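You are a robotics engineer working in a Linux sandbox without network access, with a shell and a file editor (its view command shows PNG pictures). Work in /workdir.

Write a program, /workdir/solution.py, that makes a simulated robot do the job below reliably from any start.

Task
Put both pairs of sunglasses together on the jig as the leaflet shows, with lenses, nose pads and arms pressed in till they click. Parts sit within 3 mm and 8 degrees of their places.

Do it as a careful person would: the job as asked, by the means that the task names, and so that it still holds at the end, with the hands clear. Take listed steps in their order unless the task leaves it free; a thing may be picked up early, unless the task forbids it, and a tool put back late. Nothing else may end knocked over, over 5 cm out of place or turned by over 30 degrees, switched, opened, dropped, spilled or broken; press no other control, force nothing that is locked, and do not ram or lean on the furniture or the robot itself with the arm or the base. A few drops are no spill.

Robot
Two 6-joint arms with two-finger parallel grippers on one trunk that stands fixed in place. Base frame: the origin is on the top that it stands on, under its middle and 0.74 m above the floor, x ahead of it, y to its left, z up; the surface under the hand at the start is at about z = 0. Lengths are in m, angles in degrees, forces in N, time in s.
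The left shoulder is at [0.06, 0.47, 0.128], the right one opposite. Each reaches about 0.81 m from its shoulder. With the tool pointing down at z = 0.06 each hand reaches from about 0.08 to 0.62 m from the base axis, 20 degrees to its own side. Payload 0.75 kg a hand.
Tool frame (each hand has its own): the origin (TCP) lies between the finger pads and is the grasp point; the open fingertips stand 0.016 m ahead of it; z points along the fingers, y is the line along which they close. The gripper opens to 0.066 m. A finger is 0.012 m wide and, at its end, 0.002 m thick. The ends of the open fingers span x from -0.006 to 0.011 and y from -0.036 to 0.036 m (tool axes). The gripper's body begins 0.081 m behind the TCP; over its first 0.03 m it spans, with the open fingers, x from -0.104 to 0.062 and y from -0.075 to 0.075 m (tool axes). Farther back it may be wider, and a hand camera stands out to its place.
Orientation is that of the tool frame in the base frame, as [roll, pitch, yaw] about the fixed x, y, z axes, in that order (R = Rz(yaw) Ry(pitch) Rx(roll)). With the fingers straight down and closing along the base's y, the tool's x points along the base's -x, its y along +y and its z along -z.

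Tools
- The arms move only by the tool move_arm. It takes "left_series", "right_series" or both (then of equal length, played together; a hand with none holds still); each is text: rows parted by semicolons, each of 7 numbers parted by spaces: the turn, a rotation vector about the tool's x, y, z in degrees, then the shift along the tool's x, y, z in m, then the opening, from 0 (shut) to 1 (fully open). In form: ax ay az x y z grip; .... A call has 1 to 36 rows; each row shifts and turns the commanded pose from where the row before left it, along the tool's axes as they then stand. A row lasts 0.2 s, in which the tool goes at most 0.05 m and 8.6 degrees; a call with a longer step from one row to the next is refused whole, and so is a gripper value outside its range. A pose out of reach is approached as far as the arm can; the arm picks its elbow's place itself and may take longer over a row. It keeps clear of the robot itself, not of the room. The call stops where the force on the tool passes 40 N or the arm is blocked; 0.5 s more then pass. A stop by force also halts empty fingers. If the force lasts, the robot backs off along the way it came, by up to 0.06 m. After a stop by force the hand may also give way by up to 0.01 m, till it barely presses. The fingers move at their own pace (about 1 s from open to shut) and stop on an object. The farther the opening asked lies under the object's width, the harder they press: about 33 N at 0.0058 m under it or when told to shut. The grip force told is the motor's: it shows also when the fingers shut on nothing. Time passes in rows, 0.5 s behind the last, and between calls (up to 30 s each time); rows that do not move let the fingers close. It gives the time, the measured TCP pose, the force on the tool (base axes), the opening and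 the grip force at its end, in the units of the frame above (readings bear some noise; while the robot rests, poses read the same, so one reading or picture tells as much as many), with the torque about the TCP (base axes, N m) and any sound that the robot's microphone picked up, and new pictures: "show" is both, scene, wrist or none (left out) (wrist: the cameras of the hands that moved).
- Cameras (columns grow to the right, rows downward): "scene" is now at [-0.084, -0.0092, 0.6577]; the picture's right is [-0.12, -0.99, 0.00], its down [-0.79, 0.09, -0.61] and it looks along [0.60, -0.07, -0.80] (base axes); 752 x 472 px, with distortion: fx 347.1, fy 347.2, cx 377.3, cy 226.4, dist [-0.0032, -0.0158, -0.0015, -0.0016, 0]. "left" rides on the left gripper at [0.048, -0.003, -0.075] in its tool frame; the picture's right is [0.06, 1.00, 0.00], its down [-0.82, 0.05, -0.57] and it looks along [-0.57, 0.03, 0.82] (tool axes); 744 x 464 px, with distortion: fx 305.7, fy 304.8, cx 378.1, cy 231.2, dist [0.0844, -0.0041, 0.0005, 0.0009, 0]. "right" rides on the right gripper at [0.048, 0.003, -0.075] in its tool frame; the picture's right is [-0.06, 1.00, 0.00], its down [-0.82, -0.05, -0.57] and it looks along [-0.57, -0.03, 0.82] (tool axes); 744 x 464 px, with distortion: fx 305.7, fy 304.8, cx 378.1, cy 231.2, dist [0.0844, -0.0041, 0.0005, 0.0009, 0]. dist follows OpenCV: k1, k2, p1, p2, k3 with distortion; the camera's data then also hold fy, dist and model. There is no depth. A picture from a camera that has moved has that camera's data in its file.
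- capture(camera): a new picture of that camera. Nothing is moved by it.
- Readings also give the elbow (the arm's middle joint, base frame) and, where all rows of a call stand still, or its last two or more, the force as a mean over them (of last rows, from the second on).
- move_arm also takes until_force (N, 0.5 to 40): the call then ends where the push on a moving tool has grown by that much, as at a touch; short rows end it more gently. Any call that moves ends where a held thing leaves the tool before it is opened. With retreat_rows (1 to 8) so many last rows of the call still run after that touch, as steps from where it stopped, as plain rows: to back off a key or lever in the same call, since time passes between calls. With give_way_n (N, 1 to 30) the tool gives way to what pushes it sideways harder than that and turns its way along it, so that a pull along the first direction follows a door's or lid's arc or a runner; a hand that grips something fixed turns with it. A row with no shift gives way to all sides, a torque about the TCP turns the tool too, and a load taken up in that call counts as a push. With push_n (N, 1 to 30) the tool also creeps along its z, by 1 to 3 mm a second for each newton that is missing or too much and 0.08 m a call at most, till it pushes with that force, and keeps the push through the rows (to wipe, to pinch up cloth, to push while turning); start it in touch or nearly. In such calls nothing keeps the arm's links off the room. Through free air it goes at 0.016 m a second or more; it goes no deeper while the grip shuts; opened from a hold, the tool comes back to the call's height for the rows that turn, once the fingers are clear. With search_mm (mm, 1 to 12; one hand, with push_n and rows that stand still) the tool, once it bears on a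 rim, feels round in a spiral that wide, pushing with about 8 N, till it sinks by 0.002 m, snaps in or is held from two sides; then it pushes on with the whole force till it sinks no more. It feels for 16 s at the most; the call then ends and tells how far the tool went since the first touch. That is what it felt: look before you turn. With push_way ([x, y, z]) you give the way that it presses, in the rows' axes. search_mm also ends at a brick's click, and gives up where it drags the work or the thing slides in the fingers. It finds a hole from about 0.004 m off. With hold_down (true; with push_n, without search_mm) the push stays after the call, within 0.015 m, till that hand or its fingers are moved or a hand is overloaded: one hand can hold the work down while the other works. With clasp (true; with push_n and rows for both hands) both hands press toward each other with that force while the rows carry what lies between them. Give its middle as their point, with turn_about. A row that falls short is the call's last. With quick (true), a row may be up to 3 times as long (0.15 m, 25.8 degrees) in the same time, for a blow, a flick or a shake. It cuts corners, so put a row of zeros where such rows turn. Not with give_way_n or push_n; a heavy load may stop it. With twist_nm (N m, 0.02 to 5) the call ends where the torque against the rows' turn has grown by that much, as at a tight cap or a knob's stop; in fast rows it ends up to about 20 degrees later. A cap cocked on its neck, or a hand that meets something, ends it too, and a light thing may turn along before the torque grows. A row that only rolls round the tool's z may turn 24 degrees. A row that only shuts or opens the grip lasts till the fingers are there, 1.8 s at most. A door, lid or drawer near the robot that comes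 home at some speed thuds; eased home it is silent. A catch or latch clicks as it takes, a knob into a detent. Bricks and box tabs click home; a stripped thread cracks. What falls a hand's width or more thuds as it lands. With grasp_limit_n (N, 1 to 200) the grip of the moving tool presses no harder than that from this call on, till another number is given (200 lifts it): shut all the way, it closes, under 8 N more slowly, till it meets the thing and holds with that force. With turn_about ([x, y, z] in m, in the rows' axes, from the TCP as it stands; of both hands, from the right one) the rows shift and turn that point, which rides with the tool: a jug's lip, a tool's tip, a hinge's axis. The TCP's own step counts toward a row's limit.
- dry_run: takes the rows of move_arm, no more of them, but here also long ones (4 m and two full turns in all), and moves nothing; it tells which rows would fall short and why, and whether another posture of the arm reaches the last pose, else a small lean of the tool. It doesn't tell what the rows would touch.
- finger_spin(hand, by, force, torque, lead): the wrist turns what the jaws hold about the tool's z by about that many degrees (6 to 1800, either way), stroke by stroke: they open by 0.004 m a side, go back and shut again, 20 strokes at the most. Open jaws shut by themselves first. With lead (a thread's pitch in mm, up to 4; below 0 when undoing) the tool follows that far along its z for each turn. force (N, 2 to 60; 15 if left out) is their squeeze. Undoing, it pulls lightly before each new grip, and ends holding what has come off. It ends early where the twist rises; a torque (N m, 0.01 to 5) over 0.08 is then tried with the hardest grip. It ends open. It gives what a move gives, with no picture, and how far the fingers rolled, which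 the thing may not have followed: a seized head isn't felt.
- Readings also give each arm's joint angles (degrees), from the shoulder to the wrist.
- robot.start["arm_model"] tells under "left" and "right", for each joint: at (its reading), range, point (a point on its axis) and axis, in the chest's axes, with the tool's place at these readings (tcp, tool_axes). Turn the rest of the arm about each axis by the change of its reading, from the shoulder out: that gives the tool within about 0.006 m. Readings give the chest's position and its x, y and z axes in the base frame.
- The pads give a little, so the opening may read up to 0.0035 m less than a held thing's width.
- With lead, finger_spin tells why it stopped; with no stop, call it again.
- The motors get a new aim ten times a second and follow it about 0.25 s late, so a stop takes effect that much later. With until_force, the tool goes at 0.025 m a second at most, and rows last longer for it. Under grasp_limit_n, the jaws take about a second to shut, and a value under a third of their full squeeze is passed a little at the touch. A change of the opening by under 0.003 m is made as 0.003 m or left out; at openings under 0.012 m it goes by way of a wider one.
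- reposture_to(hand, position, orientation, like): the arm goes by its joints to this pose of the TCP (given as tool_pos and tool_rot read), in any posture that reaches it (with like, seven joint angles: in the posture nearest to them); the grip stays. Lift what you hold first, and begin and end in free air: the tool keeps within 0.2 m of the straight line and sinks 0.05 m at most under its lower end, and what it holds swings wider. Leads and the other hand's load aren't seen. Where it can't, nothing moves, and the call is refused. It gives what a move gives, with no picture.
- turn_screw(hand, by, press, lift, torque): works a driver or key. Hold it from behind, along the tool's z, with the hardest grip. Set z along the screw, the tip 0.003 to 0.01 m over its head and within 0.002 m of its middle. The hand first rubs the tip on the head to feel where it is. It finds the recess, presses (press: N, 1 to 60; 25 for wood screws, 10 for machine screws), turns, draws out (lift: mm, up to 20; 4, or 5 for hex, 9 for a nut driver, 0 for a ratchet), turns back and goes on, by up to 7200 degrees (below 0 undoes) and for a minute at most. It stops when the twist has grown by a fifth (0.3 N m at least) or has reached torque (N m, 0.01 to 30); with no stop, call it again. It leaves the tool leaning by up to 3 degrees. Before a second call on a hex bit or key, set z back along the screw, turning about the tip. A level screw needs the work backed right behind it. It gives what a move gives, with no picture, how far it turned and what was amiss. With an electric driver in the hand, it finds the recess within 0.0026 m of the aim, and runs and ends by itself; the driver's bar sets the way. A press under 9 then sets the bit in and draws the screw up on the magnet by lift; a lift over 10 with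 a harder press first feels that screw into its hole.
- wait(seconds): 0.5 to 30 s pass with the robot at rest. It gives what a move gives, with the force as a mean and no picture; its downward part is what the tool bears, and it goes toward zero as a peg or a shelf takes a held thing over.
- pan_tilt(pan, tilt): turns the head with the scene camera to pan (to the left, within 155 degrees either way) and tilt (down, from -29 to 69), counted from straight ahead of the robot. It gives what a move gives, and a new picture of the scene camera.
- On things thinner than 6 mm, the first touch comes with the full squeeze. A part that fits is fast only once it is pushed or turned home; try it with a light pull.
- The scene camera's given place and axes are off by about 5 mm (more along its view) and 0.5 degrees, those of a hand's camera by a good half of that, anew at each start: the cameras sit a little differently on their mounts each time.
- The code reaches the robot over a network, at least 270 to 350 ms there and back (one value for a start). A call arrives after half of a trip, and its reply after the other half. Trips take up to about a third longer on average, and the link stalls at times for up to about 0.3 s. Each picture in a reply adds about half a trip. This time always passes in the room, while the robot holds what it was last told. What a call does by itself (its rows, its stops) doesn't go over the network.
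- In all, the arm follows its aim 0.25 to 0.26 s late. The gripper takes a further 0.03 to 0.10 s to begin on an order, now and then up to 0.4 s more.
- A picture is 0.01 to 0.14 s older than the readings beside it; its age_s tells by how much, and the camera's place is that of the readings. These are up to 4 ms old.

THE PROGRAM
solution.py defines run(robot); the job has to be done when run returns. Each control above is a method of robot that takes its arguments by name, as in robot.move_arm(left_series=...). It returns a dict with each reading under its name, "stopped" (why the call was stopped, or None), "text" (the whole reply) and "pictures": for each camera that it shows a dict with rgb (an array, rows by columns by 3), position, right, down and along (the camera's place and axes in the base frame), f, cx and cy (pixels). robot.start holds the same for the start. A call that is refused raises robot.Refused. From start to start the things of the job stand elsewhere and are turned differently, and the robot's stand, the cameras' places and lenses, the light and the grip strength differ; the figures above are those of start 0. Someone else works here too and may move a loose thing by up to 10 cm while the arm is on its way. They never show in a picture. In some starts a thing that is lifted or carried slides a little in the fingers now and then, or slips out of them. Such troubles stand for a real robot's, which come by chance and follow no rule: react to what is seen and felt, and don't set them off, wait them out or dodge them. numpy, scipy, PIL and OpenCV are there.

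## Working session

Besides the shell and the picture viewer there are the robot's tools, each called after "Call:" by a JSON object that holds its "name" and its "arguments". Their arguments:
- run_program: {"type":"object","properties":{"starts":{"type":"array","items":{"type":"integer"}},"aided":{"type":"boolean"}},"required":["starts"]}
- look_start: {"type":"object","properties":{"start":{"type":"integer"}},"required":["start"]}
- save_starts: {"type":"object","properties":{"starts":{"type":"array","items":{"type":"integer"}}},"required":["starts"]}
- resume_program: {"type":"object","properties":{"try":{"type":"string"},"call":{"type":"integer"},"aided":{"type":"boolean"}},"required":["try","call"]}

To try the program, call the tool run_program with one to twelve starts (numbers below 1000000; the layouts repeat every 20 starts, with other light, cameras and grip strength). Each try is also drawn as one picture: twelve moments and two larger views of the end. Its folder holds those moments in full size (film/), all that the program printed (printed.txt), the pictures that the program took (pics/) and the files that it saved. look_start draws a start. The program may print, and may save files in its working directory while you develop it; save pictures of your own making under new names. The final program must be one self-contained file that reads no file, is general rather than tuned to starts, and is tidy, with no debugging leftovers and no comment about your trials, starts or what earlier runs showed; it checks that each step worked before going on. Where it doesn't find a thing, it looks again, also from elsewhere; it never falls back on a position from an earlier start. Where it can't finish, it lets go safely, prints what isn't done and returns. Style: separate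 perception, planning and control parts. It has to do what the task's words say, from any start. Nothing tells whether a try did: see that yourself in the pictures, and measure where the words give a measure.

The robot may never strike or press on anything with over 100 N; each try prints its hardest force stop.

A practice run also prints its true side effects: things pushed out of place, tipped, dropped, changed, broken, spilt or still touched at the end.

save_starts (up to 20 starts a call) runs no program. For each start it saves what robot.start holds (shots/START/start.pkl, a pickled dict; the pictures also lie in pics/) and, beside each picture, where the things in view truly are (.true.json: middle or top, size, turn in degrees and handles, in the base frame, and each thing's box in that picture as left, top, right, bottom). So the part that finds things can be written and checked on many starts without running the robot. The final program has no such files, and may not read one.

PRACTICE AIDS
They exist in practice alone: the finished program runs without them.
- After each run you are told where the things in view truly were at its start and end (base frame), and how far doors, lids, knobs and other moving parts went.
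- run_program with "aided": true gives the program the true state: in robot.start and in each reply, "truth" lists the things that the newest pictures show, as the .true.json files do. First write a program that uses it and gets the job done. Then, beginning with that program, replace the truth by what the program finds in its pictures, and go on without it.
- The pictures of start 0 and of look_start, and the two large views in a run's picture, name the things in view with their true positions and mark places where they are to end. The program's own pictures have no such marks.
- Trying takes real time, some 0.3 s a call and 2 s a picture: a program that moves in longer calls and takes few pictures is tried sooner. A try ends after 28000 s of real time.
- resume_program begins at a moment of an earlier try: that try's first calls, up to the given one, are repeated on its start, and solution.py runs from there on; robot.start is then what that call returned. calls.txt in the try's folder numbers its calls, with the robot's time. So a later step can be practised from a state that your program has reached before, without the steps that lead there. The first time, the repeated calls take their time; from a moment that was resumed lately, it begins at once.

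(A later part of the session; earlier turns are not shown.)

```bash
cd /workdir && ls && wc -l src/* && cat mk.sh && cat src/f_job.py
```

```text
ba.py
ba_board.py
ba_jig.py
board.pkl
board2.pkl
body.py
bun.py
clear.py
col.py
e50.py
e51.py
e52.py
e53.py
e54.py
e55.py
e56.py
ed.py
fing.pkl
fing.py
fing2.py
fr.py
fric.pkl
geo.py
hyst.npy
jig.pkl
kin.py
lay.pkl
lib0.py
lib1.py
mk.sh
mock.py
mont.py
o0.txt
o1.txt
off.py
par.pkl
par2.pkl
pics
plot.py
poses.pkl
rep.py
restfit.py
runs
seat.pkl
seat_c0.pkl
seat_c1.pkl
seat_out.pkl
seat_out0.pkl
seat_out1.pkl
seatrep.sh
sec.sh
shots
solution.py
src
src_v1
src_v10
src_v11
src_v2
src_v3
src_v4
src_v5
src_v6
src_v7
src_v8
src_v9
st.py
start0
t.py
t10.py
t11.py
t12.py
t13.py
t14.py
t15.py
t16.py
t17.py
t18.py
t19.py
t2.py
t20.py
t21.py
t22.py
t23.py
t24.py
t25.py
t3.py
t4.py
t5.py
t6.py
t7.py
t8.py
t9.py
tab.py
tr.py
tr2.py
tr3.py
w.py
w1.py
zoom.py
    95 src/a_geometry.py
   292 src/b_shapes.py
   225 src/c_perception.py
   288 src/d_control.py
    13 src/dev.py
    40 src/devrun.py
   251 src/e_planning.py
    11 src/exp.py
   739 src/f_job.py
  1954 total
cd /workdir/src && cat a_geometry.py b_shapes.py c_perception.py d_control.py e_planning.py f_job.py devrun.py ${1:-/dev/null} > ../solution.py
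# ======================================================================================================
# The job
# ======================================================================================================

GOOD = 0.6            # the share of a shape's edges that must be found for it to count as seen
PUSHES = range(4, 45, 4)
HARDEST = 30.0        # no push is made harder once the force reads this much
STEPS = 24            # how many steps, failed ones included, one part may take


class Moved(Trouble):
    """The board or the jig is not where it was last seen."""


class Hopeless(Exception):
    """Nothing is left to try."""


def get_ready(hand):
    """Parks the hand clear of the work, and measures where its camera sits."""
    hand.grip = FULL_OPENING
    hand.move(hand.parking, pace=40)
    tries = []
    for pitch in (0, 25, -25):
        hand.move(hand.parking @ turn(y=-pitch))
        tries.append(camera_mount(hand.picture(), hand.pose, hand.opening))
        if tries[-1][1] > 0.8:
            break
    hand.mount = max(tries, key=lambda found: found[1])[0]
    say('mount', hand.side, six(hand.mount), [t[1] for t in tries])  #dev


def scene_pictures(robot, x, y):
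    """Pictures from the head: as it stands, and then turned to look at a place in several ways."""
    yield Picture(robot.capture(camera="scene")["pictures"]["scene"])
    pan = float(np.degrees(np.arctan2(y, x)))
    for pan, down in ((pan / 2, 55), (pan, 45), (pan, 65)):
        yield Picture(robot.pan_tilt(pan=pan, tilt=down)["pictures"]["scene"])


def find_on_table(robot, shapes, x, y, reach, name):
    """Where the jig or a board stands, within reach of a place, and the picture that shows it in one of these shapes."""
    for picture in scene_pictures(robot, x, y):
        for shape in shapes:
            guesses = scan(picture, shape, (x, y, 0), (reach, reach), np.arange(-60, 61, 4))
            fit = best_of([refine(picture, shape, guess, [8, 8, 2, 0.3, 0.3, 4], (4, 3, 2, 2)) for guess in guesses])
            say(' ', name, '%.2f' % fit.share, six(fit.pose))  #dev
            if fit.share > GOOD - 0.05:
                return fit.pose, picture
    raise Hopeless(f"the {name} is nowhere to be seen")


def likeness(pair, board, picture):
    """How many of the parts on a board have this pair's colours."""
    return sum(picture.shows(part.colour, apply(board, part.tops + part.on_board)) for part in pair.parts)


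class Fitter:
    """One hand putting one pair together. Board and jig are kept as this hand's camera last saw them."""

    def __init__(self, hand, pair, pairs, board, jig):
        self.hand, self.pair, self.pairs = hand, pair, pairs
        self.board, self.jig = board, jig
        self.bearings = False               # whether this hand has seen both since the scene camera did
        self.front = shift(*pair.nest)      # the front's pose on the jig
        self.part = None                    # the part in work
        self.gripped = self.held = None     # its pose in the tool frame, as gripped and as last seen
        self.planned = None                 # and as it was when its way to the jig was planned
        self.felt = None                    # the height of its place, once a touch has shown it
        self.barred = []                    # the plans that have proved out of reach
        self.misled = []                    # the places where it was looked for in vain
        self.laid = pose()                  # the turn that a round part is laid with
        self.clicks = 0                     # the clicks heard before this part
        self.drags = 0                      # how often it was slid since it was last held
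        self.returning = False              # whether it is on its way back to the board

    # -- looking ---------------------------------------------------------------------------------------

    def picture(self):
        """A picture from the hand, in which a held part is measured anew and then left out."""
        picture = self.hand.picture()
        if self.part and self.part.state == "held":
            self.measure_held(picture)
            for body in self.part.kind.shape.hulls():
                picture.blind(apply(inv(self.hand.mount) @ self.held, body))
        return picture

    def holds(self):
        return abs(self.hand.opening + 1 - self.part.kind.width) < 2.5

    def measure_held(self, picture):
        kind, tool = self.part.kind, self.hand.pose
        if not self.holds():
            raise Trouble(f"the {kind.name} is not between the fingers")
        fit, slid = in_fingers(picture, kind.shape, tool, self.gripped, kind.play, kind.swing)
        if kind not in (PAD, ARM) and fit.share > GOOD and np.linalg.norm(self.held_off()) < 14:
            return                          # this near, the edges of its seat would mislead a finer measure
        if slid.share > GOOD and slid.share > fit.share + 0.08 and slid.count > fit.count + 4:
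            say('   SLID', fit.share, fit.count, slid.share, slid.count, six(inv(self.gripped) @ inv(tool) @ slid.pose))  #dev
            fit, self.gripped = slid, inv(tool) @ slid.pose
        note('held', picture, kind.shape, fit, tool @ self.gripped, self.hand)  #dev
        if fit.share > GOOD:
            self.held = inv(tool) @ fit.pose

    def find(self, picture, shapes, guess, doubt, name):
        """The pose of the board or the jig, within doubt mm of the guess: with its load, or else bare."""
        fit = Fit(guess)
        for shape in shapes:
            if fit.share < GOOD - 0.05:
                fit = best_of([fit, locate(picture, shape, guess, max(doubt, 4), (doubt / 10) ** 2)])
                if fit.share < GOOD + 0.1 and doubt < 30:
                    fit = best_of([fit, locate(picture, shape, guess, min(3 * doubt, 30))])
                note(name, picture, shape, fit, guess, self.hand)  #dev
        if fit.share < GOOD - 0.1 or fit.count < 40:
            raise Moved(f"the {name} is not where it was")
        return fit.pose

    def see_board(self, picture, doubt):
        self.board = self.find(picture, (self.pair.board(), board_shape()), self.board, doubt, "board")

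    def see_jig(self, picture, doubt):
        self.jig = self.find(picture, (loaded_jig(self.pairs), bare_jig(self.pairs)), self.jig, doubt, "jig")

    def see_surroundings(self, picture, doubt):
        """Sees the board and the jig anew, if they are near a loose part."""
        for see, thing, size in ((self.see_board, self.board, (150, 150)), (self.see_jig, self.jig, (115, 235))):
            if (np.abs(apply(inv(thing), self.part.lies[:3, 3])[:2]) < size).all():
                with contextlib.suppress(Moved):
                    see(picture, doubt)

    def is_the_part(self, picture, fit):
        """Whether a fit shows the part in work, and not its twin or something of its shape."""
        part = self.part
        twins = [self.whereabouts(other) for other in self.pair.parts if other.kind is part.kind and other is not part]
        return (fit.share > GOOD and all(np.linalg.norm(gap(twin, fit.pose)[:2]) > 20 for twin in twins)
                and (part.kind is ARM or picture.shows(part.colour, apply(fit.pose, part.tops))))

    def see_source(self, doubt):
        """Looks at the part that is to be picked up, and gives its pose."""
        picture, part = self.picture(), self.part
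        if part.state == "on board":
            self.see_board(picture, doubt)
            shape = Shape().add(part.kind.shape).behind(board_shape(), -part.on_board)
            spread = [2, 2, 0.2, 0.2, 0.2, 2] if part.kind in (FRONT, LENS) else [0.3, 0.3, 0.1, 0.3, 0.25, 1]
            guess = self.whereabouts(part) @ turn(y=RACK_LEAN * (part.kind is ARM))
            fit = refine(picture, shape, guess, spread)
            note('part', picture, shape, fit, guess, self.hand)  #dev
            if fit.share > GOOD:
                return fit.pose
            part.state, part.lies, doubt = "loose", guess, 15
        elif doubt >= 15:
            self.see_surroundings(picture, doubt)
        fit = locate(picture, part.kind.shape, part.lies, max(doubt, 4))
        note('loose', picture, part.kind.shape, fit, part.lies, self.hand)  #dev
        if not (self.is_the_part(picture, fit) if doubt >= 15 else fit.share > GOOD):
            part.state = "lost"
            self.misled.append(part.lies)
            raise Trouble(f"the {part.kind.name} is not where it was")
        part.lies = fit.pose
        return fit.pose

    def spot(self, picture, x, y, reach):
        """Searches a picture for the lost part, within reach of a place, and tells whether it shows."""
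        part, shape = self.part, self.part.kind.shape
        yaws = [0] if part.kind is LENS else np.arange(-180, 180, 6)
        guesses = [guess for level in (-5, 10, 25)
                   for guess in scan(picture, shape, (x, y, self.board[2, 3] + level), (reach, reach), yaws)
                   if picture.shows(part.colour, apply(guess, part.tops))]
        fits = [fit for fit in (locate(picture, shape, guess, 12) for guess in guesses) if self.is_the_part(picture, fit)]
        fresh = [fit for fit in fits if all(distance(fit.pose, place) > 20 for place in self.misled)]
        note('spot', picture, shape, best_of(fresh or fits or [Fit(part.lies)]), part.lies, self.hand)  #dev
        if fits:
            part.state, part.lies = "loose", best_of(fresh or fits).pose
        return bool(fits)

    def whereabouts(self, part):
        """Where a part of this pair is taken to be."""
        if part.state == "on board":
            return self.board @ shift(*part.on_board)
        return self.jig @ self.front @ shift(*part.on_front) if part.state in ("laid", "mounted") else part.lies

    def place(self):
        """The pose that the part is to have."""
        return self.board @ shift(*self.part.on_board) if self.returning else self.jig @ self.front @ shift(*self.part.on_front)

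    def see_target(self, doubt):
        """Looks at where the part is to go: as a rule, at the jig and at the front on it."""
        picture = self.picture()
        if self.returning:
            self.see_board(picture, doubt)
            return picture
        self.see_jig(picture, doubt)
        if self.part.state == "held" and self.swung():
            raise Trouble(f"the {self.part.kind.name} has swung in the fingers")
        if self.part is not self.pair.front:
            guess = self.jig @ shift(*self.front[:2, 3], NEST_Z) @ turn(z=heading(self.front))
            fit = refine(picture, self.pair.glasses(), guess, [0.4, 0.4, 0.15, 0.1, 0.1, 0.3], (3, 2, 2))
            note('front', picture, self.pair.glasses(), fit, self.jig @ shift(*self.pair.nest), self.hand)  #dev
            if fit.share > GOOD:
                self.front = inv(self.jig) @ fit.pose
        if self.part.kind is ARM and doubt <= 3:
            fit = refine(picture, socket_shape(), self.place(), [0.3, 0.3, 0.15, 0.02, 0.02, 0.05], (3, 2, 2))
            note('socket', picture, socket_shape(), fit, self.place(), self.hand)  #dev
            if fit.share > GOOD:
                self.front = inv(self.jig) @ fit.pose @ shift(*-self.part.on_front)
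            if self.felt is not None and self.part.state == "held":      # a touch tells the distance better
                sight = self.place()[:3, 3] + TENON * UP - picture.pose[:3, 3]
                say('   felt', '%.2f' % (self.felt - self.place()[2, 3]))  #dev
                self.jig = shift(*sight * np.clip(self.felt - self.place()[2, 3], -3, 3) / sight[2]) @ self.jig
        return picture

    def see_laid(self):
        """Looks at the part that was let go of, and gives its pose relative to its place."""
        picture, kind = self.see_target(5), self.part.kind
        fit = locate(picture, kind.shape, self.place() @ shift(z=1), 3)
        for doubt in (10, 22):
            if fit.share < GOOD + 0.1:
                fit = best_of([fit, locate(picture, kind.shape, self.place() @ shift(z=3), doubt)])
        note('placed', picture, kind.shape, fit, self.place(), self.hand)  #dev
        if fit.share < GOOD:
            self.part.state, self.part.lies = "lost", self.place()
            raise Trouble(f"the {kind.name} is not at its place")
        return inv(self.place()) @ fit.pose

    def out_of_nest(self, picture):
        """Fits the glasses and the jig under them apart, on one level, and tells whether they disagree."""
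        self.see_jig(picture, 15)
        nest, rims = self.jig @ shift(*self.pair.nest), np.outer((-1, 1), (0, RIM_Y, 0))
        under = lying(picture, Shape().add(bare_jig(self.pairs), -self.pair.nest), nest)
        glasses = lying(picture, self.pair.glasses(), nest)
        aside = np.hypot(*(apply(inv(under.pose) @ glasses.pose, rims) - rims)[:, :2].T).max()
        note('bare', picture, Shape().add(bare_jig(self.pairs), -self.pair.nest), under, nest, self.hand)  #dev
        note('seat', picture, self.pair.glasses(), glasses, nest, self.hand)  #dev
        say('   seat %.1f %.2f %.2f' % (aside, under.share, glasses.share))  #dev
        return aside > 2 or min(under.share, glasses.share) < GOOD - 0.05

    def view(self, place, height):
        """Takes the hand to where it looks down on a place, and gives its picture."""
        tools = [place @ tips_at(x, 0, height + z) for z in (0, 40, 80) for x in (-45, -10, -90)]
        self.travel(*sorted(tools, key=lambda tool: room(tool, self.boxes(), self.obstacles()) < 8))
        return self.picture()

    def get_bearings(self):
        """A first look at the jig and at the board, from well above."""
        self.see_jig(self.view(self.jig @ shift(y=self.pair.nest[1]), 130), 30)
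        if self.pair.those("on board"):
            self.see_board(self.view(self.board, 190), 30)
        self.bearings = True

    def look_round(self):
< truncated lines 362-555 >
... picture in scene_pictures(self.hand.robot, *last)):
                raise Hopeless(f"the {part.kind.name} is nowhere to be seen")
        self.stand_off(shift(*part.lies[:3, 3]) @ tips_at(-15, 0, 0), VIEW + 20)
        self.see_source(20)
        for other in self.pair.parts:       # the lenses are alike: one that has fallen on a free rim belongs there
            if other.kind is part.kind is LENS and other.state != "mounted":
                if slidable(inv(self.jig @ self.front @ shift(*other.on_front)) @ part.lies):
                    part.state, part.on_front, other.on_front = "laid", other.on_front, part.on_front
                    break

    def choose_grasp(self, where):
        """The best plan for the part that the robot can reach, with a margin to its own body if there is one."""
        hand, part = self.hand, self.part
        round_source = round_target = self.obstacles(part)
        if part.state == "loose":
            things = [(self.board, self.pair.board()), (self.jig, loaded_jig(self.pairs))]
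            things += [(other.lies, other.kind.shape) for other in self.pair.those("loose", part)]
            things = np.vstack([apply(place, shape.surface()) for place, shape in things])
            near = things[np.linalg.norm(things - where[:3, 3], axis=1) < 110]
            round_source = np.vstack([round_target, near[apply(inv(where), near)[:, 2] > 2]])
        plans = [(worth, plan) for worth, plan in plan_grasps(part, where, self.place(), hand.linkage, round_source, round_target)
                 if not any(np.allclose(plan, barred) for barred in self.barred)]
        for (grasp, taken, laid), margin in by_merit(plans):
            if hand.reaches(where @ taken @ grasp, VIEW, margin) and hand.reaches(self.place() @ laid @ grasp, VIEW, margin):
                say('   margin', margin, six(taken @ grasp))  #dev
                return grasp, taken, laid
        raise Hopeless(f"the {part.kind.name} cannot be reached")

    def choose_turn(self, target):
        """Plans how to lay the part down at a target, as it now lies in the fingers, and tells whether that can be done."""
        hand, grasp, self.planned = self.hand, inv(self.held), self.held
        for self.laid, margin in by_merit(plan_turns(self.part, grasp, target, hand.linkage, self.obstacles())):
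            if hand.reaches(target @ self.laid @ grasp, VIEW, margin):
                say('   turn', margin, heading(self.laid))  #dev
                return True
        return False

    def swung(self):
        """Whether the part has turned in the fingers so far that the plan for laying it no longer holds."""
        return tilt(inv(self.planned) @ self.held) > 9

    def take(self):
        """Shuts the fingers on the part where it is."""
        hand, part, kind = self.hand, self.part, self.part.kind
        where = self.whereabouts(part)
        plan = self.choose_grasp(where)
        grasp, self.laid = plan[1] @ plan[0], plan[2]
        hand.grip = kind.opening
        try:
            goal = self.approach(where @ grasp, lambda doubt: self.see_source(doubt) @ grasp, (VIEW, 26))
            hand.nudge(backed(goal, 18), TIPS)
            if hand.settle(backed(goal, 18), TIPS, 1.5, (-3, 4), rounds=6) > 3:
                raise Trouble(f"the hand does not come to rest over the {kind.name}")
            hand.nudge(backed(goal, 1.5), TIPS, pace=5)
            hand.settle(goal, TIPS, 1.2, (-0.3, 1.8), rounds=4)
            where = self.see_source(3)
            if hand.settle(where @ grasp, TIPS, 0.6, (-0.5, 0.7)) > 2:
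                raise Trouble(f"the hand does not come to rest at the {kind.name}")
        except OutOfReach:
            self.barred.append(plan)
            raise
        hand.relax(hold=3)
        self.gripped = self.held = self.planned = pinched(inv(hand.pose) @ where @ plan[1], kind)
        self.felt = None
        p0 = hand.pose  #dev
        hand.set_grip(0)
        say('   grip', hand.opening, six(inv(where @ grasp) @ p0), six(inv(p0) @ hand.pose))  #dev
        if not self.holds():
            raise Trouble(f"the fingers missed the {kind.name}")
        part.state, part.lies = "held", hand.pose @ self.held

    def pick(self):
        hand, part = self.hand, self.part
        self.take()
        if part.kind is ARM and distance(part.lies, self.board @ shift(*part.on_board)) < RACK_TOP - part.on_board[2]:
            return self.draw_out()
        hand.slide(shift(z=14) @ hand.pose, pace=5)
        self.picture()
        self.gripped = self.held
        hand.slide(backed(hand.pose, 45), pace=15)

    def draw_out(self):
        """Draws the held arm out of its rack. Leaning to the board's middle, it is least apt to jam and lift the board."""
        hand, start, slot = self.hand, self.hand.pose, self.hand.pose @ self.held @ shift(z=17)
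        for lean in (1.5, 4, 6, 0):
            leant = slot @ turn(0.7 * lean * np.sign(self.part.on_board[1]), -lean) @ inv(slot) @ start
            hand.slide(leant, pace=3)
            hand.slide(shift(*RACK_LIFT * (leant @ self.held)[:3, 2]) @ leant, pace=3)
            picture = self.picture()
            rack = locate(picture, board_shape(), shift(z=-10) @ hand.pose @ inv(start) @ self.board, 14)
            note('rack', picture, board_shape(), rack, self.board, hand)  #dev
            if rack.share < GOOD + 0.15 or rack.count < 60 or (inv(rack.pose) @ hand.pose @ self.held)[2, 3] > RACK_TOP:
                self.gripped = self.held
                return
            say('JAM')  #dev
            hand.slide(shift(z=3) @ start, pace=3)
        self.part.state = "on board"
        raise Trouble("the arm is stuck in its rack")

    def lay(self):
        """Takes the held part to its place, presses it in if it can be pressed so, and lets go."""
        hand, kind = self.hand, self.part.kind
        self.drags = 0
        if self.swung() and not self.choose_turn(self.place()):
            self.put_back()
        elif self.part is self.pair.front:
            self.set_down(2.5)
            self.let_go(20 if kind.standing else 40)
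            if kind is not FRONT:           # with lenses in, it hides its nest from so near
                self.part.state = "mounted"
        elif kind is LENS:
            tips = [tip + [0, side * LENS_RADIUS, 0] for tip in (TIP_FAR, TIP_NEAR) for side in (-1, 1)]
            clear = RIM_HEIGHT - LEDGE + 0.5 - np.clip(apply(inv(self.held), tips)[:, 2].min(), -8, 0)
            self.bring(clear)
            self.hover(clear, 0.45)
            self.let_go(25)
        elif kind is PAD:
            self.bring(6)
            self.lower(4.8, 2.8, 0.4)
            self.press(self.held[:3, 3], PUSHES[:8])
            self.let_go(25)
        else:
            self.bring(TENON + 1.2)
            self.lower(TENON, 4, 0.35)
            self.press_arm()

    def press_arm(self):
        """Presses the held arm into its socket, leaning it this way and that till it clicks."""
        hand = self.hand
        self.press(self.held[:3, 3])
        for lean in (0, 3, -3):
            if not self.clicked():
                hand.relax()
                self.see_target(3)
                hand.slide(self.place() @ shift(*self.held_off()) @ turn(y=lean) @ inv(self.held), pace=2)
                self.press(self.held[:3, 3])
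        self.let_go(20)

    def finish(self):
        """Checks the part that was laid, and presses it home."""
        part, off = self.part, self.see_laid()
        aside, height = np.linalg.norm(off[:2, 3]), off[2, 3]
        if part is self.pair.front and aside < 1.6 and apply(off, FRONT_ENDS)[:, 2].max() < 1.4:
            self.pair.seated = True
            self.front, part.state = shift(*self.pair.nest) @ shift(*off[:2, 3]) @ turn(z=heading(off)), "mounted"
        elif part.kind is LENS and aside < 1.9 and tilt(off) < 3:
            self.press_with_fingertips(apply(self.place(), (LENS_HEIGHT + 1.5) * UP))
        elif part.kind is LENS and slidable(off) and self.drags < 5:
            self.drags += 1
            self.drag(apply(self.place() @ off, LENS_HEIGHT * UP), -self.place()[:3, :2] @ off[:2, 3])
        elif part.kind is PAD and aside < 1.5 and height < 4 and tilt(off) < 8:
            self.press_with_fingertips(apply(self.place(), (PAD_HEIGHT + height) * UP))
        else:
            part.state, part.lies = "loose", self.place() @ off
            if part.kind is ARM and aside < 2.5 and height < 4:
                self.take()
                self.press_arm()

    def check_seat(self):
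        """Looks whether the front still sits in its nest. If three looks show it out, it is the part in work again."""
        pair, out = self.pair, []
        for y, height in ((0, 120), (0, 150), (25, 150), (-25, 150)):
            out.append(self.out_of_nest(self.view(self.jig @ shift(*pair.nest) @ shift(y=y), height)))
            if not out[0] or out.count(False) == 2 or out.count(True) == 3:
                break
        pair.seated = out.count(True) < 3
        if not pair.seated:
            say('reseat')  #dev
            pair.join()
            self.start_on(pair.front)
            self.front = shift(*pair.nest)
            pair.front.state, pair.front.lies = "loose", self.place()

    def recover(self):
        """Gets the hand into free air after a mishap, with the part if it still has it."""
        hand, part = self.hand, self.part
        with contextlib.suppress(Trouble):
            hand.relax()
        if part.state == "held" and not self.holds():
            part.state, part.lies = "lost", hand.pose @ self.held
        ways = [shift(z=40) @ hand.pose, tips_at(*apply(hand.pose, TIPS) + 40 * UP, facing(hand.pose)),
                shift(*30 * (UP + hand.homeward(hand.pose))) @ hand.pose]
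        if part.state != "held":
            hand.set_grip(min(max(hand.opening + 7, part.kind.release), FULL_OPENING))
            ways.insert(0, backed(hand.pose, 50))
        with contextlib.suppress(Trouble):
            hand.slide(next((way for way in ways if not hand.falls_short([way])), ways[0]), pace=10)
        hand.renew_aim()

    def put_back(self):
        """Sets the held part down at its place on the board."""
        part, self.returning = self.part, True
        try:
            if not self.choose_turn(self.place()):
                raise Hopeless(f"the {part.kind.name} cannot be laid down")
            if part.kind is ARM:
                rim = RACK_TOP - part.on_board[2]
                self.bring(rim + 1.2)
                self.lower(rim, rim - 4.5, 0.5)
            else:
                self.set_down(4)
            height = self.held_off()[2]
            self.let_go(20)
        finally:
            if part.state != "held":
                part.state, part.lies = "on board" if height < 3 else "loose", self.place() @ shift(z=height)
            self.returning = False

    def start_on(self, part):
        self.part, self.barred, self.misled, self.clicks = part, [], [], self.hand.clicks
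        self.pair.seated = False

    def fit(self, part):
        """Takes a part, step by step, from wherever it is to its place, and sees that the front has stayed in its nest."""
        self.start_on(part)
        say('==', self.pair.name, part.kind.name, part.on_front, self.hand.reply['time_s'])  #dev
        steps = {"on board": self.pick, "loose": self.pick, "lost": self.hunt, "held": self.lay, "laid": self.finish,
                 "mounted": self.check_seat}
        trouble = None
        troubles = 0  #dev
        for _ in range(STEPS):
            if troubles > 4: break  #dev
            try:
                if trouble:
                    self.recover()
                if isinstance(trouble, Moved):
                    self.look_round()
                trouble = None
                if not self.bearings:
                    self.get_bearings()
                steps[self.part.state]()
                if self.pair.seated:
                    return say('   ->', self.part.state, self.hand.reply['time_s'])  #dev
                    return
                if self.part.state != "mounted": say('   ->', self.part.state, self.hand.reply['time_s'])  #dev
            except Trouble as mishap:
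                say(f"{self.pair.name} {part.kind.name}: {mishap}")  #dev
                troubles += 1  #dev
                trouble = mishap
        raise Hopeless(f"the {self.part.kind.name} could not be fitted")

    def give_up(self):
        """Frees the hand of a part that it cannot fit."""
        for _ in range(3):
            with contextlib.suppress(Trouble, Hopeless):
                self.recover()
                if self.part.state == "held":
                    self.put_back()
                return

    def park(self):
        for _ in range(3):
            with contextlib.suppress(Trouble):
                return self.travel(self.hand.parking)
            with contextlib.suppress(Trouble):
                self.recover()
        raise Hopeless(f"the {self.hand.side} hand cannot be got out of the way")

    def build(self, parts):
        """Fits these parts in their order. One that cannot be fitted is left out, but without the front there is no pair."""
        for part in parts:
            try:
                self.fit(part)
            except Hopeless as reason:
                print(f"The {self.pair.name} pair: {reason}.")
                self.give_up()
                if self.part is self.pair.front or part.state == "held":
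                    break
        self.park()

    def inspect(self):
        """A last look at this pair, in case the work on the other one has shifted it."""
        self.bearings = False
        if self.pair.seated:
            self.build([self.pair.front])


def run(robot):
    pairs = [Pair("tortoiseshell", "green", "orange", 1), Pair("coral", "blue", "white", -1)]
    hands, faults = [Hand(robot, "left"), Hand(robot, "right")], []
    try:
        for hand in hands:
            get_ready(hand)
        jig, _ = find_on_table(robot, [jig_shape()], 300, 0, 240, "jig")
        boards = [find_on_table(robot, [pairs[0].board()], 300, y, 270, "board") for y in (330, -330)]
        sides = max(((0, 1), (1, 0)), key=lambda sides: sum(likeness(pair, *boards[side]) for pair, side in zip(pairs, sides)))
        say('  likeness', [[likeness(pair, *board) for board in boards] for pair in pairs])  #dev
        fitters = [Fitter(hands[side], pair, pairs, boards[side][0], jig) for pair, side in zip(pairs, sides)]
        for fitter in fitters:
            fitter.build(fitter.pair.parts)
        fitters[0].inspect()
    except (Trouble, Hopeless) as reason:
        faults.append(str(reason))
    faults += [f"a {pair.name} {part.kind.name} is not fitted" for pair in pairs for part in pair.parts if part.state != "mounted"]
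    faults += [f"the {pair.name} pair was not seen to sit in its nest" for pair in pairs if not pair.seated]
    print("Not done: " + "; ".join(faults) + "." if faults else "Both pairs are put together.")
```

```bash
cd /workdir && sed -n 255,445p src/f_job.py
```

```text
        with contextlib.suppress(Hopeless):                 # parts that lie askew can hide too much of it
            self.board, _ = find_on_table(robot, (self.pair.board(), board_shape()), *self.board[:2, 3], 140, "board")

    # -- moving ----------------------------------------------------------------------------------------

    def obstacles(self, but=None):
        return standing_arms(self.pair, self.board, self.pairs, self.jig, but)

    def boxes(self):
        """Boxes that cover the hand, and what it holds or else the gap between its fingers."""
        if not (self.part and self.part.state == "held"):
            return np.vstack([hand_boxes(self.hand.grip), hand_boxes(0)])
        points = apply(self.held, np.vstack(self.part.kind.shape.hulls()))
        return np.vstack([hand_boxes(self.part.kind.width), np.c_[points.min(0), points.max(0)].ravel()])

    def travel(self, *goals):
        """Goes to the first of these poses that there is a way to, and gives its number."""
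        hand = self.hand
        detours = (0, 50, 90) if self.part.kind is LENS and self.part.state == "held" else (0,)
        for number, goal in enumerate(goals):
            ways = plan_ways(hand.pose, goal, self.boxes(), hand.linkage, self.obstacles(), detours)
            for corners in itertools.islice(ways, 40 * len(detours)):
                short = hand.falls_short(corners)
                if not short:
                    hand.move(*corners)
                    if hand.astray():
                        say('astray')  #dev
                        hand.renew_aim()
                    return number
                if short == [len(corners) - 1] and goal is not goals[-1]:
                    break
        raise OutOfReach("there is no way to a pose")

    def stand_off(self, goal, least):
        """Goes to where the hand can first look at a goal, and gives how far back along the fingers that is."""
        ways = standoffs(goal, least, self.boxes(), self.obstacles())
        return ways[self.travel(*[backed(goal, way) for way in ways])]

    def approach(self, goal, look, ways):
        """Comes in along the fingers to a goal, with a look from each of these distances; a look gives the goal anew."""
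        first = self.stand_off(goal, ways[0])
        goal = look(15)
        for way in ways if first > ways[0] + 30 else ways[1:]:
            self.hand.slide(backed(goal, way), pace=25)
            goal = look(6)
        return goal

    def over(self, height, x=0.0):
        """The tool's pose that has the held part so high over its place."""
        return self.place() @ shift(x, 0, height) @ self.laid @ inv(self.held)

    def held_off(self):
        """The held part's offset from its place."""
        return apply(inv(self.place()) @ self.hand.pose, self.held[:3, 3])

    def sunk_in(self, height):
        """Whether the held part is less than so high over its place."""
        off = self.held_off()
        if np.linalg.norm(off[:2]) > 4:
            raise Trouble(f"the {self.part.kind.name} has strayed from its place")
        return off[2] < height

    def bring(self, clear):
        """Carries the held part nearly to its place, with looks on the way in."""
        def look(doubt):
            self.see_target(doubt)
            return self.over(clear)

        if self.part.kind is ARM:
            self.travel(*[self.over(clear + 22, x) for x in (-62, -50, -38)])
            look(15)
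            self.hand.slide(self.over(clear + 16, -22), pace=20)
            look(6)
            self.hand.slide(self.over(clear + 10))
            look(4)
        else:
            self.approach(self.over(clear), look, (VIEW - 15, 18))
        self.hand.slide(self.over(clear + 4))
        self.hand.settle(self.over(clear), self.held[:3, 3], 1.0, (0.5, 3), rounds=5)

    def hover(self, clear, across, x=0.0):
        """Steers the held part till a picture shows it just over its place."""
        for tolerance in across + np.array([0.1, 0.15, 0.25, 0.4, 0.6]):
            self.see_target(3)
            aside, height = self.hand.miss(self.over(clear, x), self.held[:3, 3])
            say('   miss', aside, '%.2f' % height)  #dev
            if np.linalg.norm(aside) < tolerance and -0.5 < height < 2.2:
                return
            aside = self.hand.settle(self.over(clear, x), self.held[:3, 3], across, (0, 1.8), rounds=10)
        if aside > 1.2:
            raise Trouble(f"the {self.part.kind.name} does not come to rest over its place")

    def lower(self, rim, sunk, across):
        """Lets the held part down till it has sunk past the rim of its socket, or the top of its peg."""
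        hand = self.hand
        for x in (0, 0, 0, 0.8, -0.8, 1.5, -1.5):
            self.hover(rim + 1.2, across, x)
            hand.sink(self.held[:3, 3], self.place()[2, 3] + sunk - 0.7)
            touched = apply(hand.pose, self.held[:3, 3])[2]
            say('   off', self.held_off())  #dev
            if self.sunk_in(sunk):
                return
            self.press(self.held[:3, 3], (3, 5), rim + 4)           # over the chamfer
            self.see_target(3)
            say('   off seen', self.held_off())  #dev
            if self.clicked() or self.sunk_in(sunk):
                return
            self.felt = touched - rim
            hand.relax()
            hand.settle(self.over(rim + 2), self.held[:3, 3], 1.5, (-0.5, 2.5), rounds=5)
        raise Trouble(f"the {self.part.kind.name} does not find its place")

    def set_down(self, clear):
        self.bring(clear)
        self.hover(clear, 0.4)
        self.hand.sink(self.held[:3, 3], self.place()[2, 3])

    def let_go(self, back):
        """Opens the fingers and draws them back so far, and on with looks while an arm stands between them."""
        hand, part = self.hand, self.part
        hand.relax()
        part.state = "mounted" if self.clicked() else "laid"
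        left = shift(z=self.held_off()[2]) @ self.laid @ inv(self.held)
        hand.set_grip(plan_release(hand.pose, self.obstacles(part)) if part.kind.standing else part.kind.release)
        hand.slide(backed(hand.pose, back))
        for back in range(back + 25, 150, 25):
            if all(room(hand.pose, hand_boxes(0), arm) > 12 for arm in arms_of(part, self.place())):
                return
            self.see_target(4)
            hand.slide(backed(self.place() @ left, back))

    def clicked(self):
        return self.hand.clicks > self.clicks

    def press(self, point, forces=PUSHES, give=7.0):
        """Pushes down harder and harder till it clicks, unless the hand goes farther than the part can give."""
        start = apply(self.hand.pose, point)
        for force in forces:
            if not self.clicked() and np.linalg.norm(self.hand.force) < HARDEST:
                if np.linalg.norm(apply(self.hand.pose, point) - start) > give:
                    raise Trouble(f"the {self.part.kind.name} gives way")
                self.hand.bear(point, -force * UP)
                say('   push', force, apply(inv(self.place()) @ self.hand.pose, point), self.hand.force)  #dev

    def touch(self, spot):
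        """Shuts the fingers and sets their lowest corner down on a spot. Gives that corner."""
        hand = self.hand
        hand.set_grip(0)
        drop = hand.pose[2, :3] @ (TIP_NEAR - TIP_FAR)
        corner = TIPS + (TIP_FAR - TIP_NEAR) * [1, 0, 1] * np.clip(drop / 2, -0.5, 0.5)
        goal = pose(hand.pose[:3, :3], spot + UP) @ shift(*-corner)
        hand.slide(shift(z=5) @ goal)
        hand.settle(goal, corner, 1.2, (0.3, 4), rounds=8)
        hand.sink(corner, spot[2] - 1.5)
        return corner

    def press_with_fingertips(self, spot):
        self.press(self.touch(spot))
        self.hand.relax()
        if self.clicked():
            self.part.state = "mounted"
        self.hand.slide(backed(self.hand.pose, 30))

    def drag(self, spot, way):
        """Slides a flat part along this way, with the fingertips resting on it."""
        hand = self.hand
        corner = self.touch(spot)
        goal = apply(hand.pose, corner) + way
        for _ in range(6):
            miss = (goal - apply(hand.pose, corner)) * [1, 1, 0]
            if np.linalg.norm(miss) < 0.5:
                break
            need = np.linalg.solve(hand.jacobian(corner)[:3, :3], miss)
            hand.lead(need + 1.4 * hand.friction(np.sign(need) * [1, 0, 1]) + hand.leaning())
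        hand.relax()
        hand.slide(backed(hand.pose, 30))

    # -- the steps -------------------------------------------------------------------------------------

    def hunt(self):
        """Looks for a lost part: from the hand round where it was last known, and then from the head."""
        part, last = self.part, self.part.lies[:2, 3]
        self.hand.grip = FULL_OPENING
        for x, y in last + [(0, 0), (0, 130), (0, -130), (-120, 0), (120, 0)]:
            with contextlib.suppress(OutOfReach):
                if self.spot(self.view(shift(x, y, self.board[2, 3]), 190), x, y, 150):
                    break
        else:
            self.travel(self.hand.parking)
            if not any(self.spot(picture, *last, 350) for picture in scene_pictures(self.hand.robot, *last)):
                raise Hopeless(f"the {part.kind.name} is nowhere to be seen")
```

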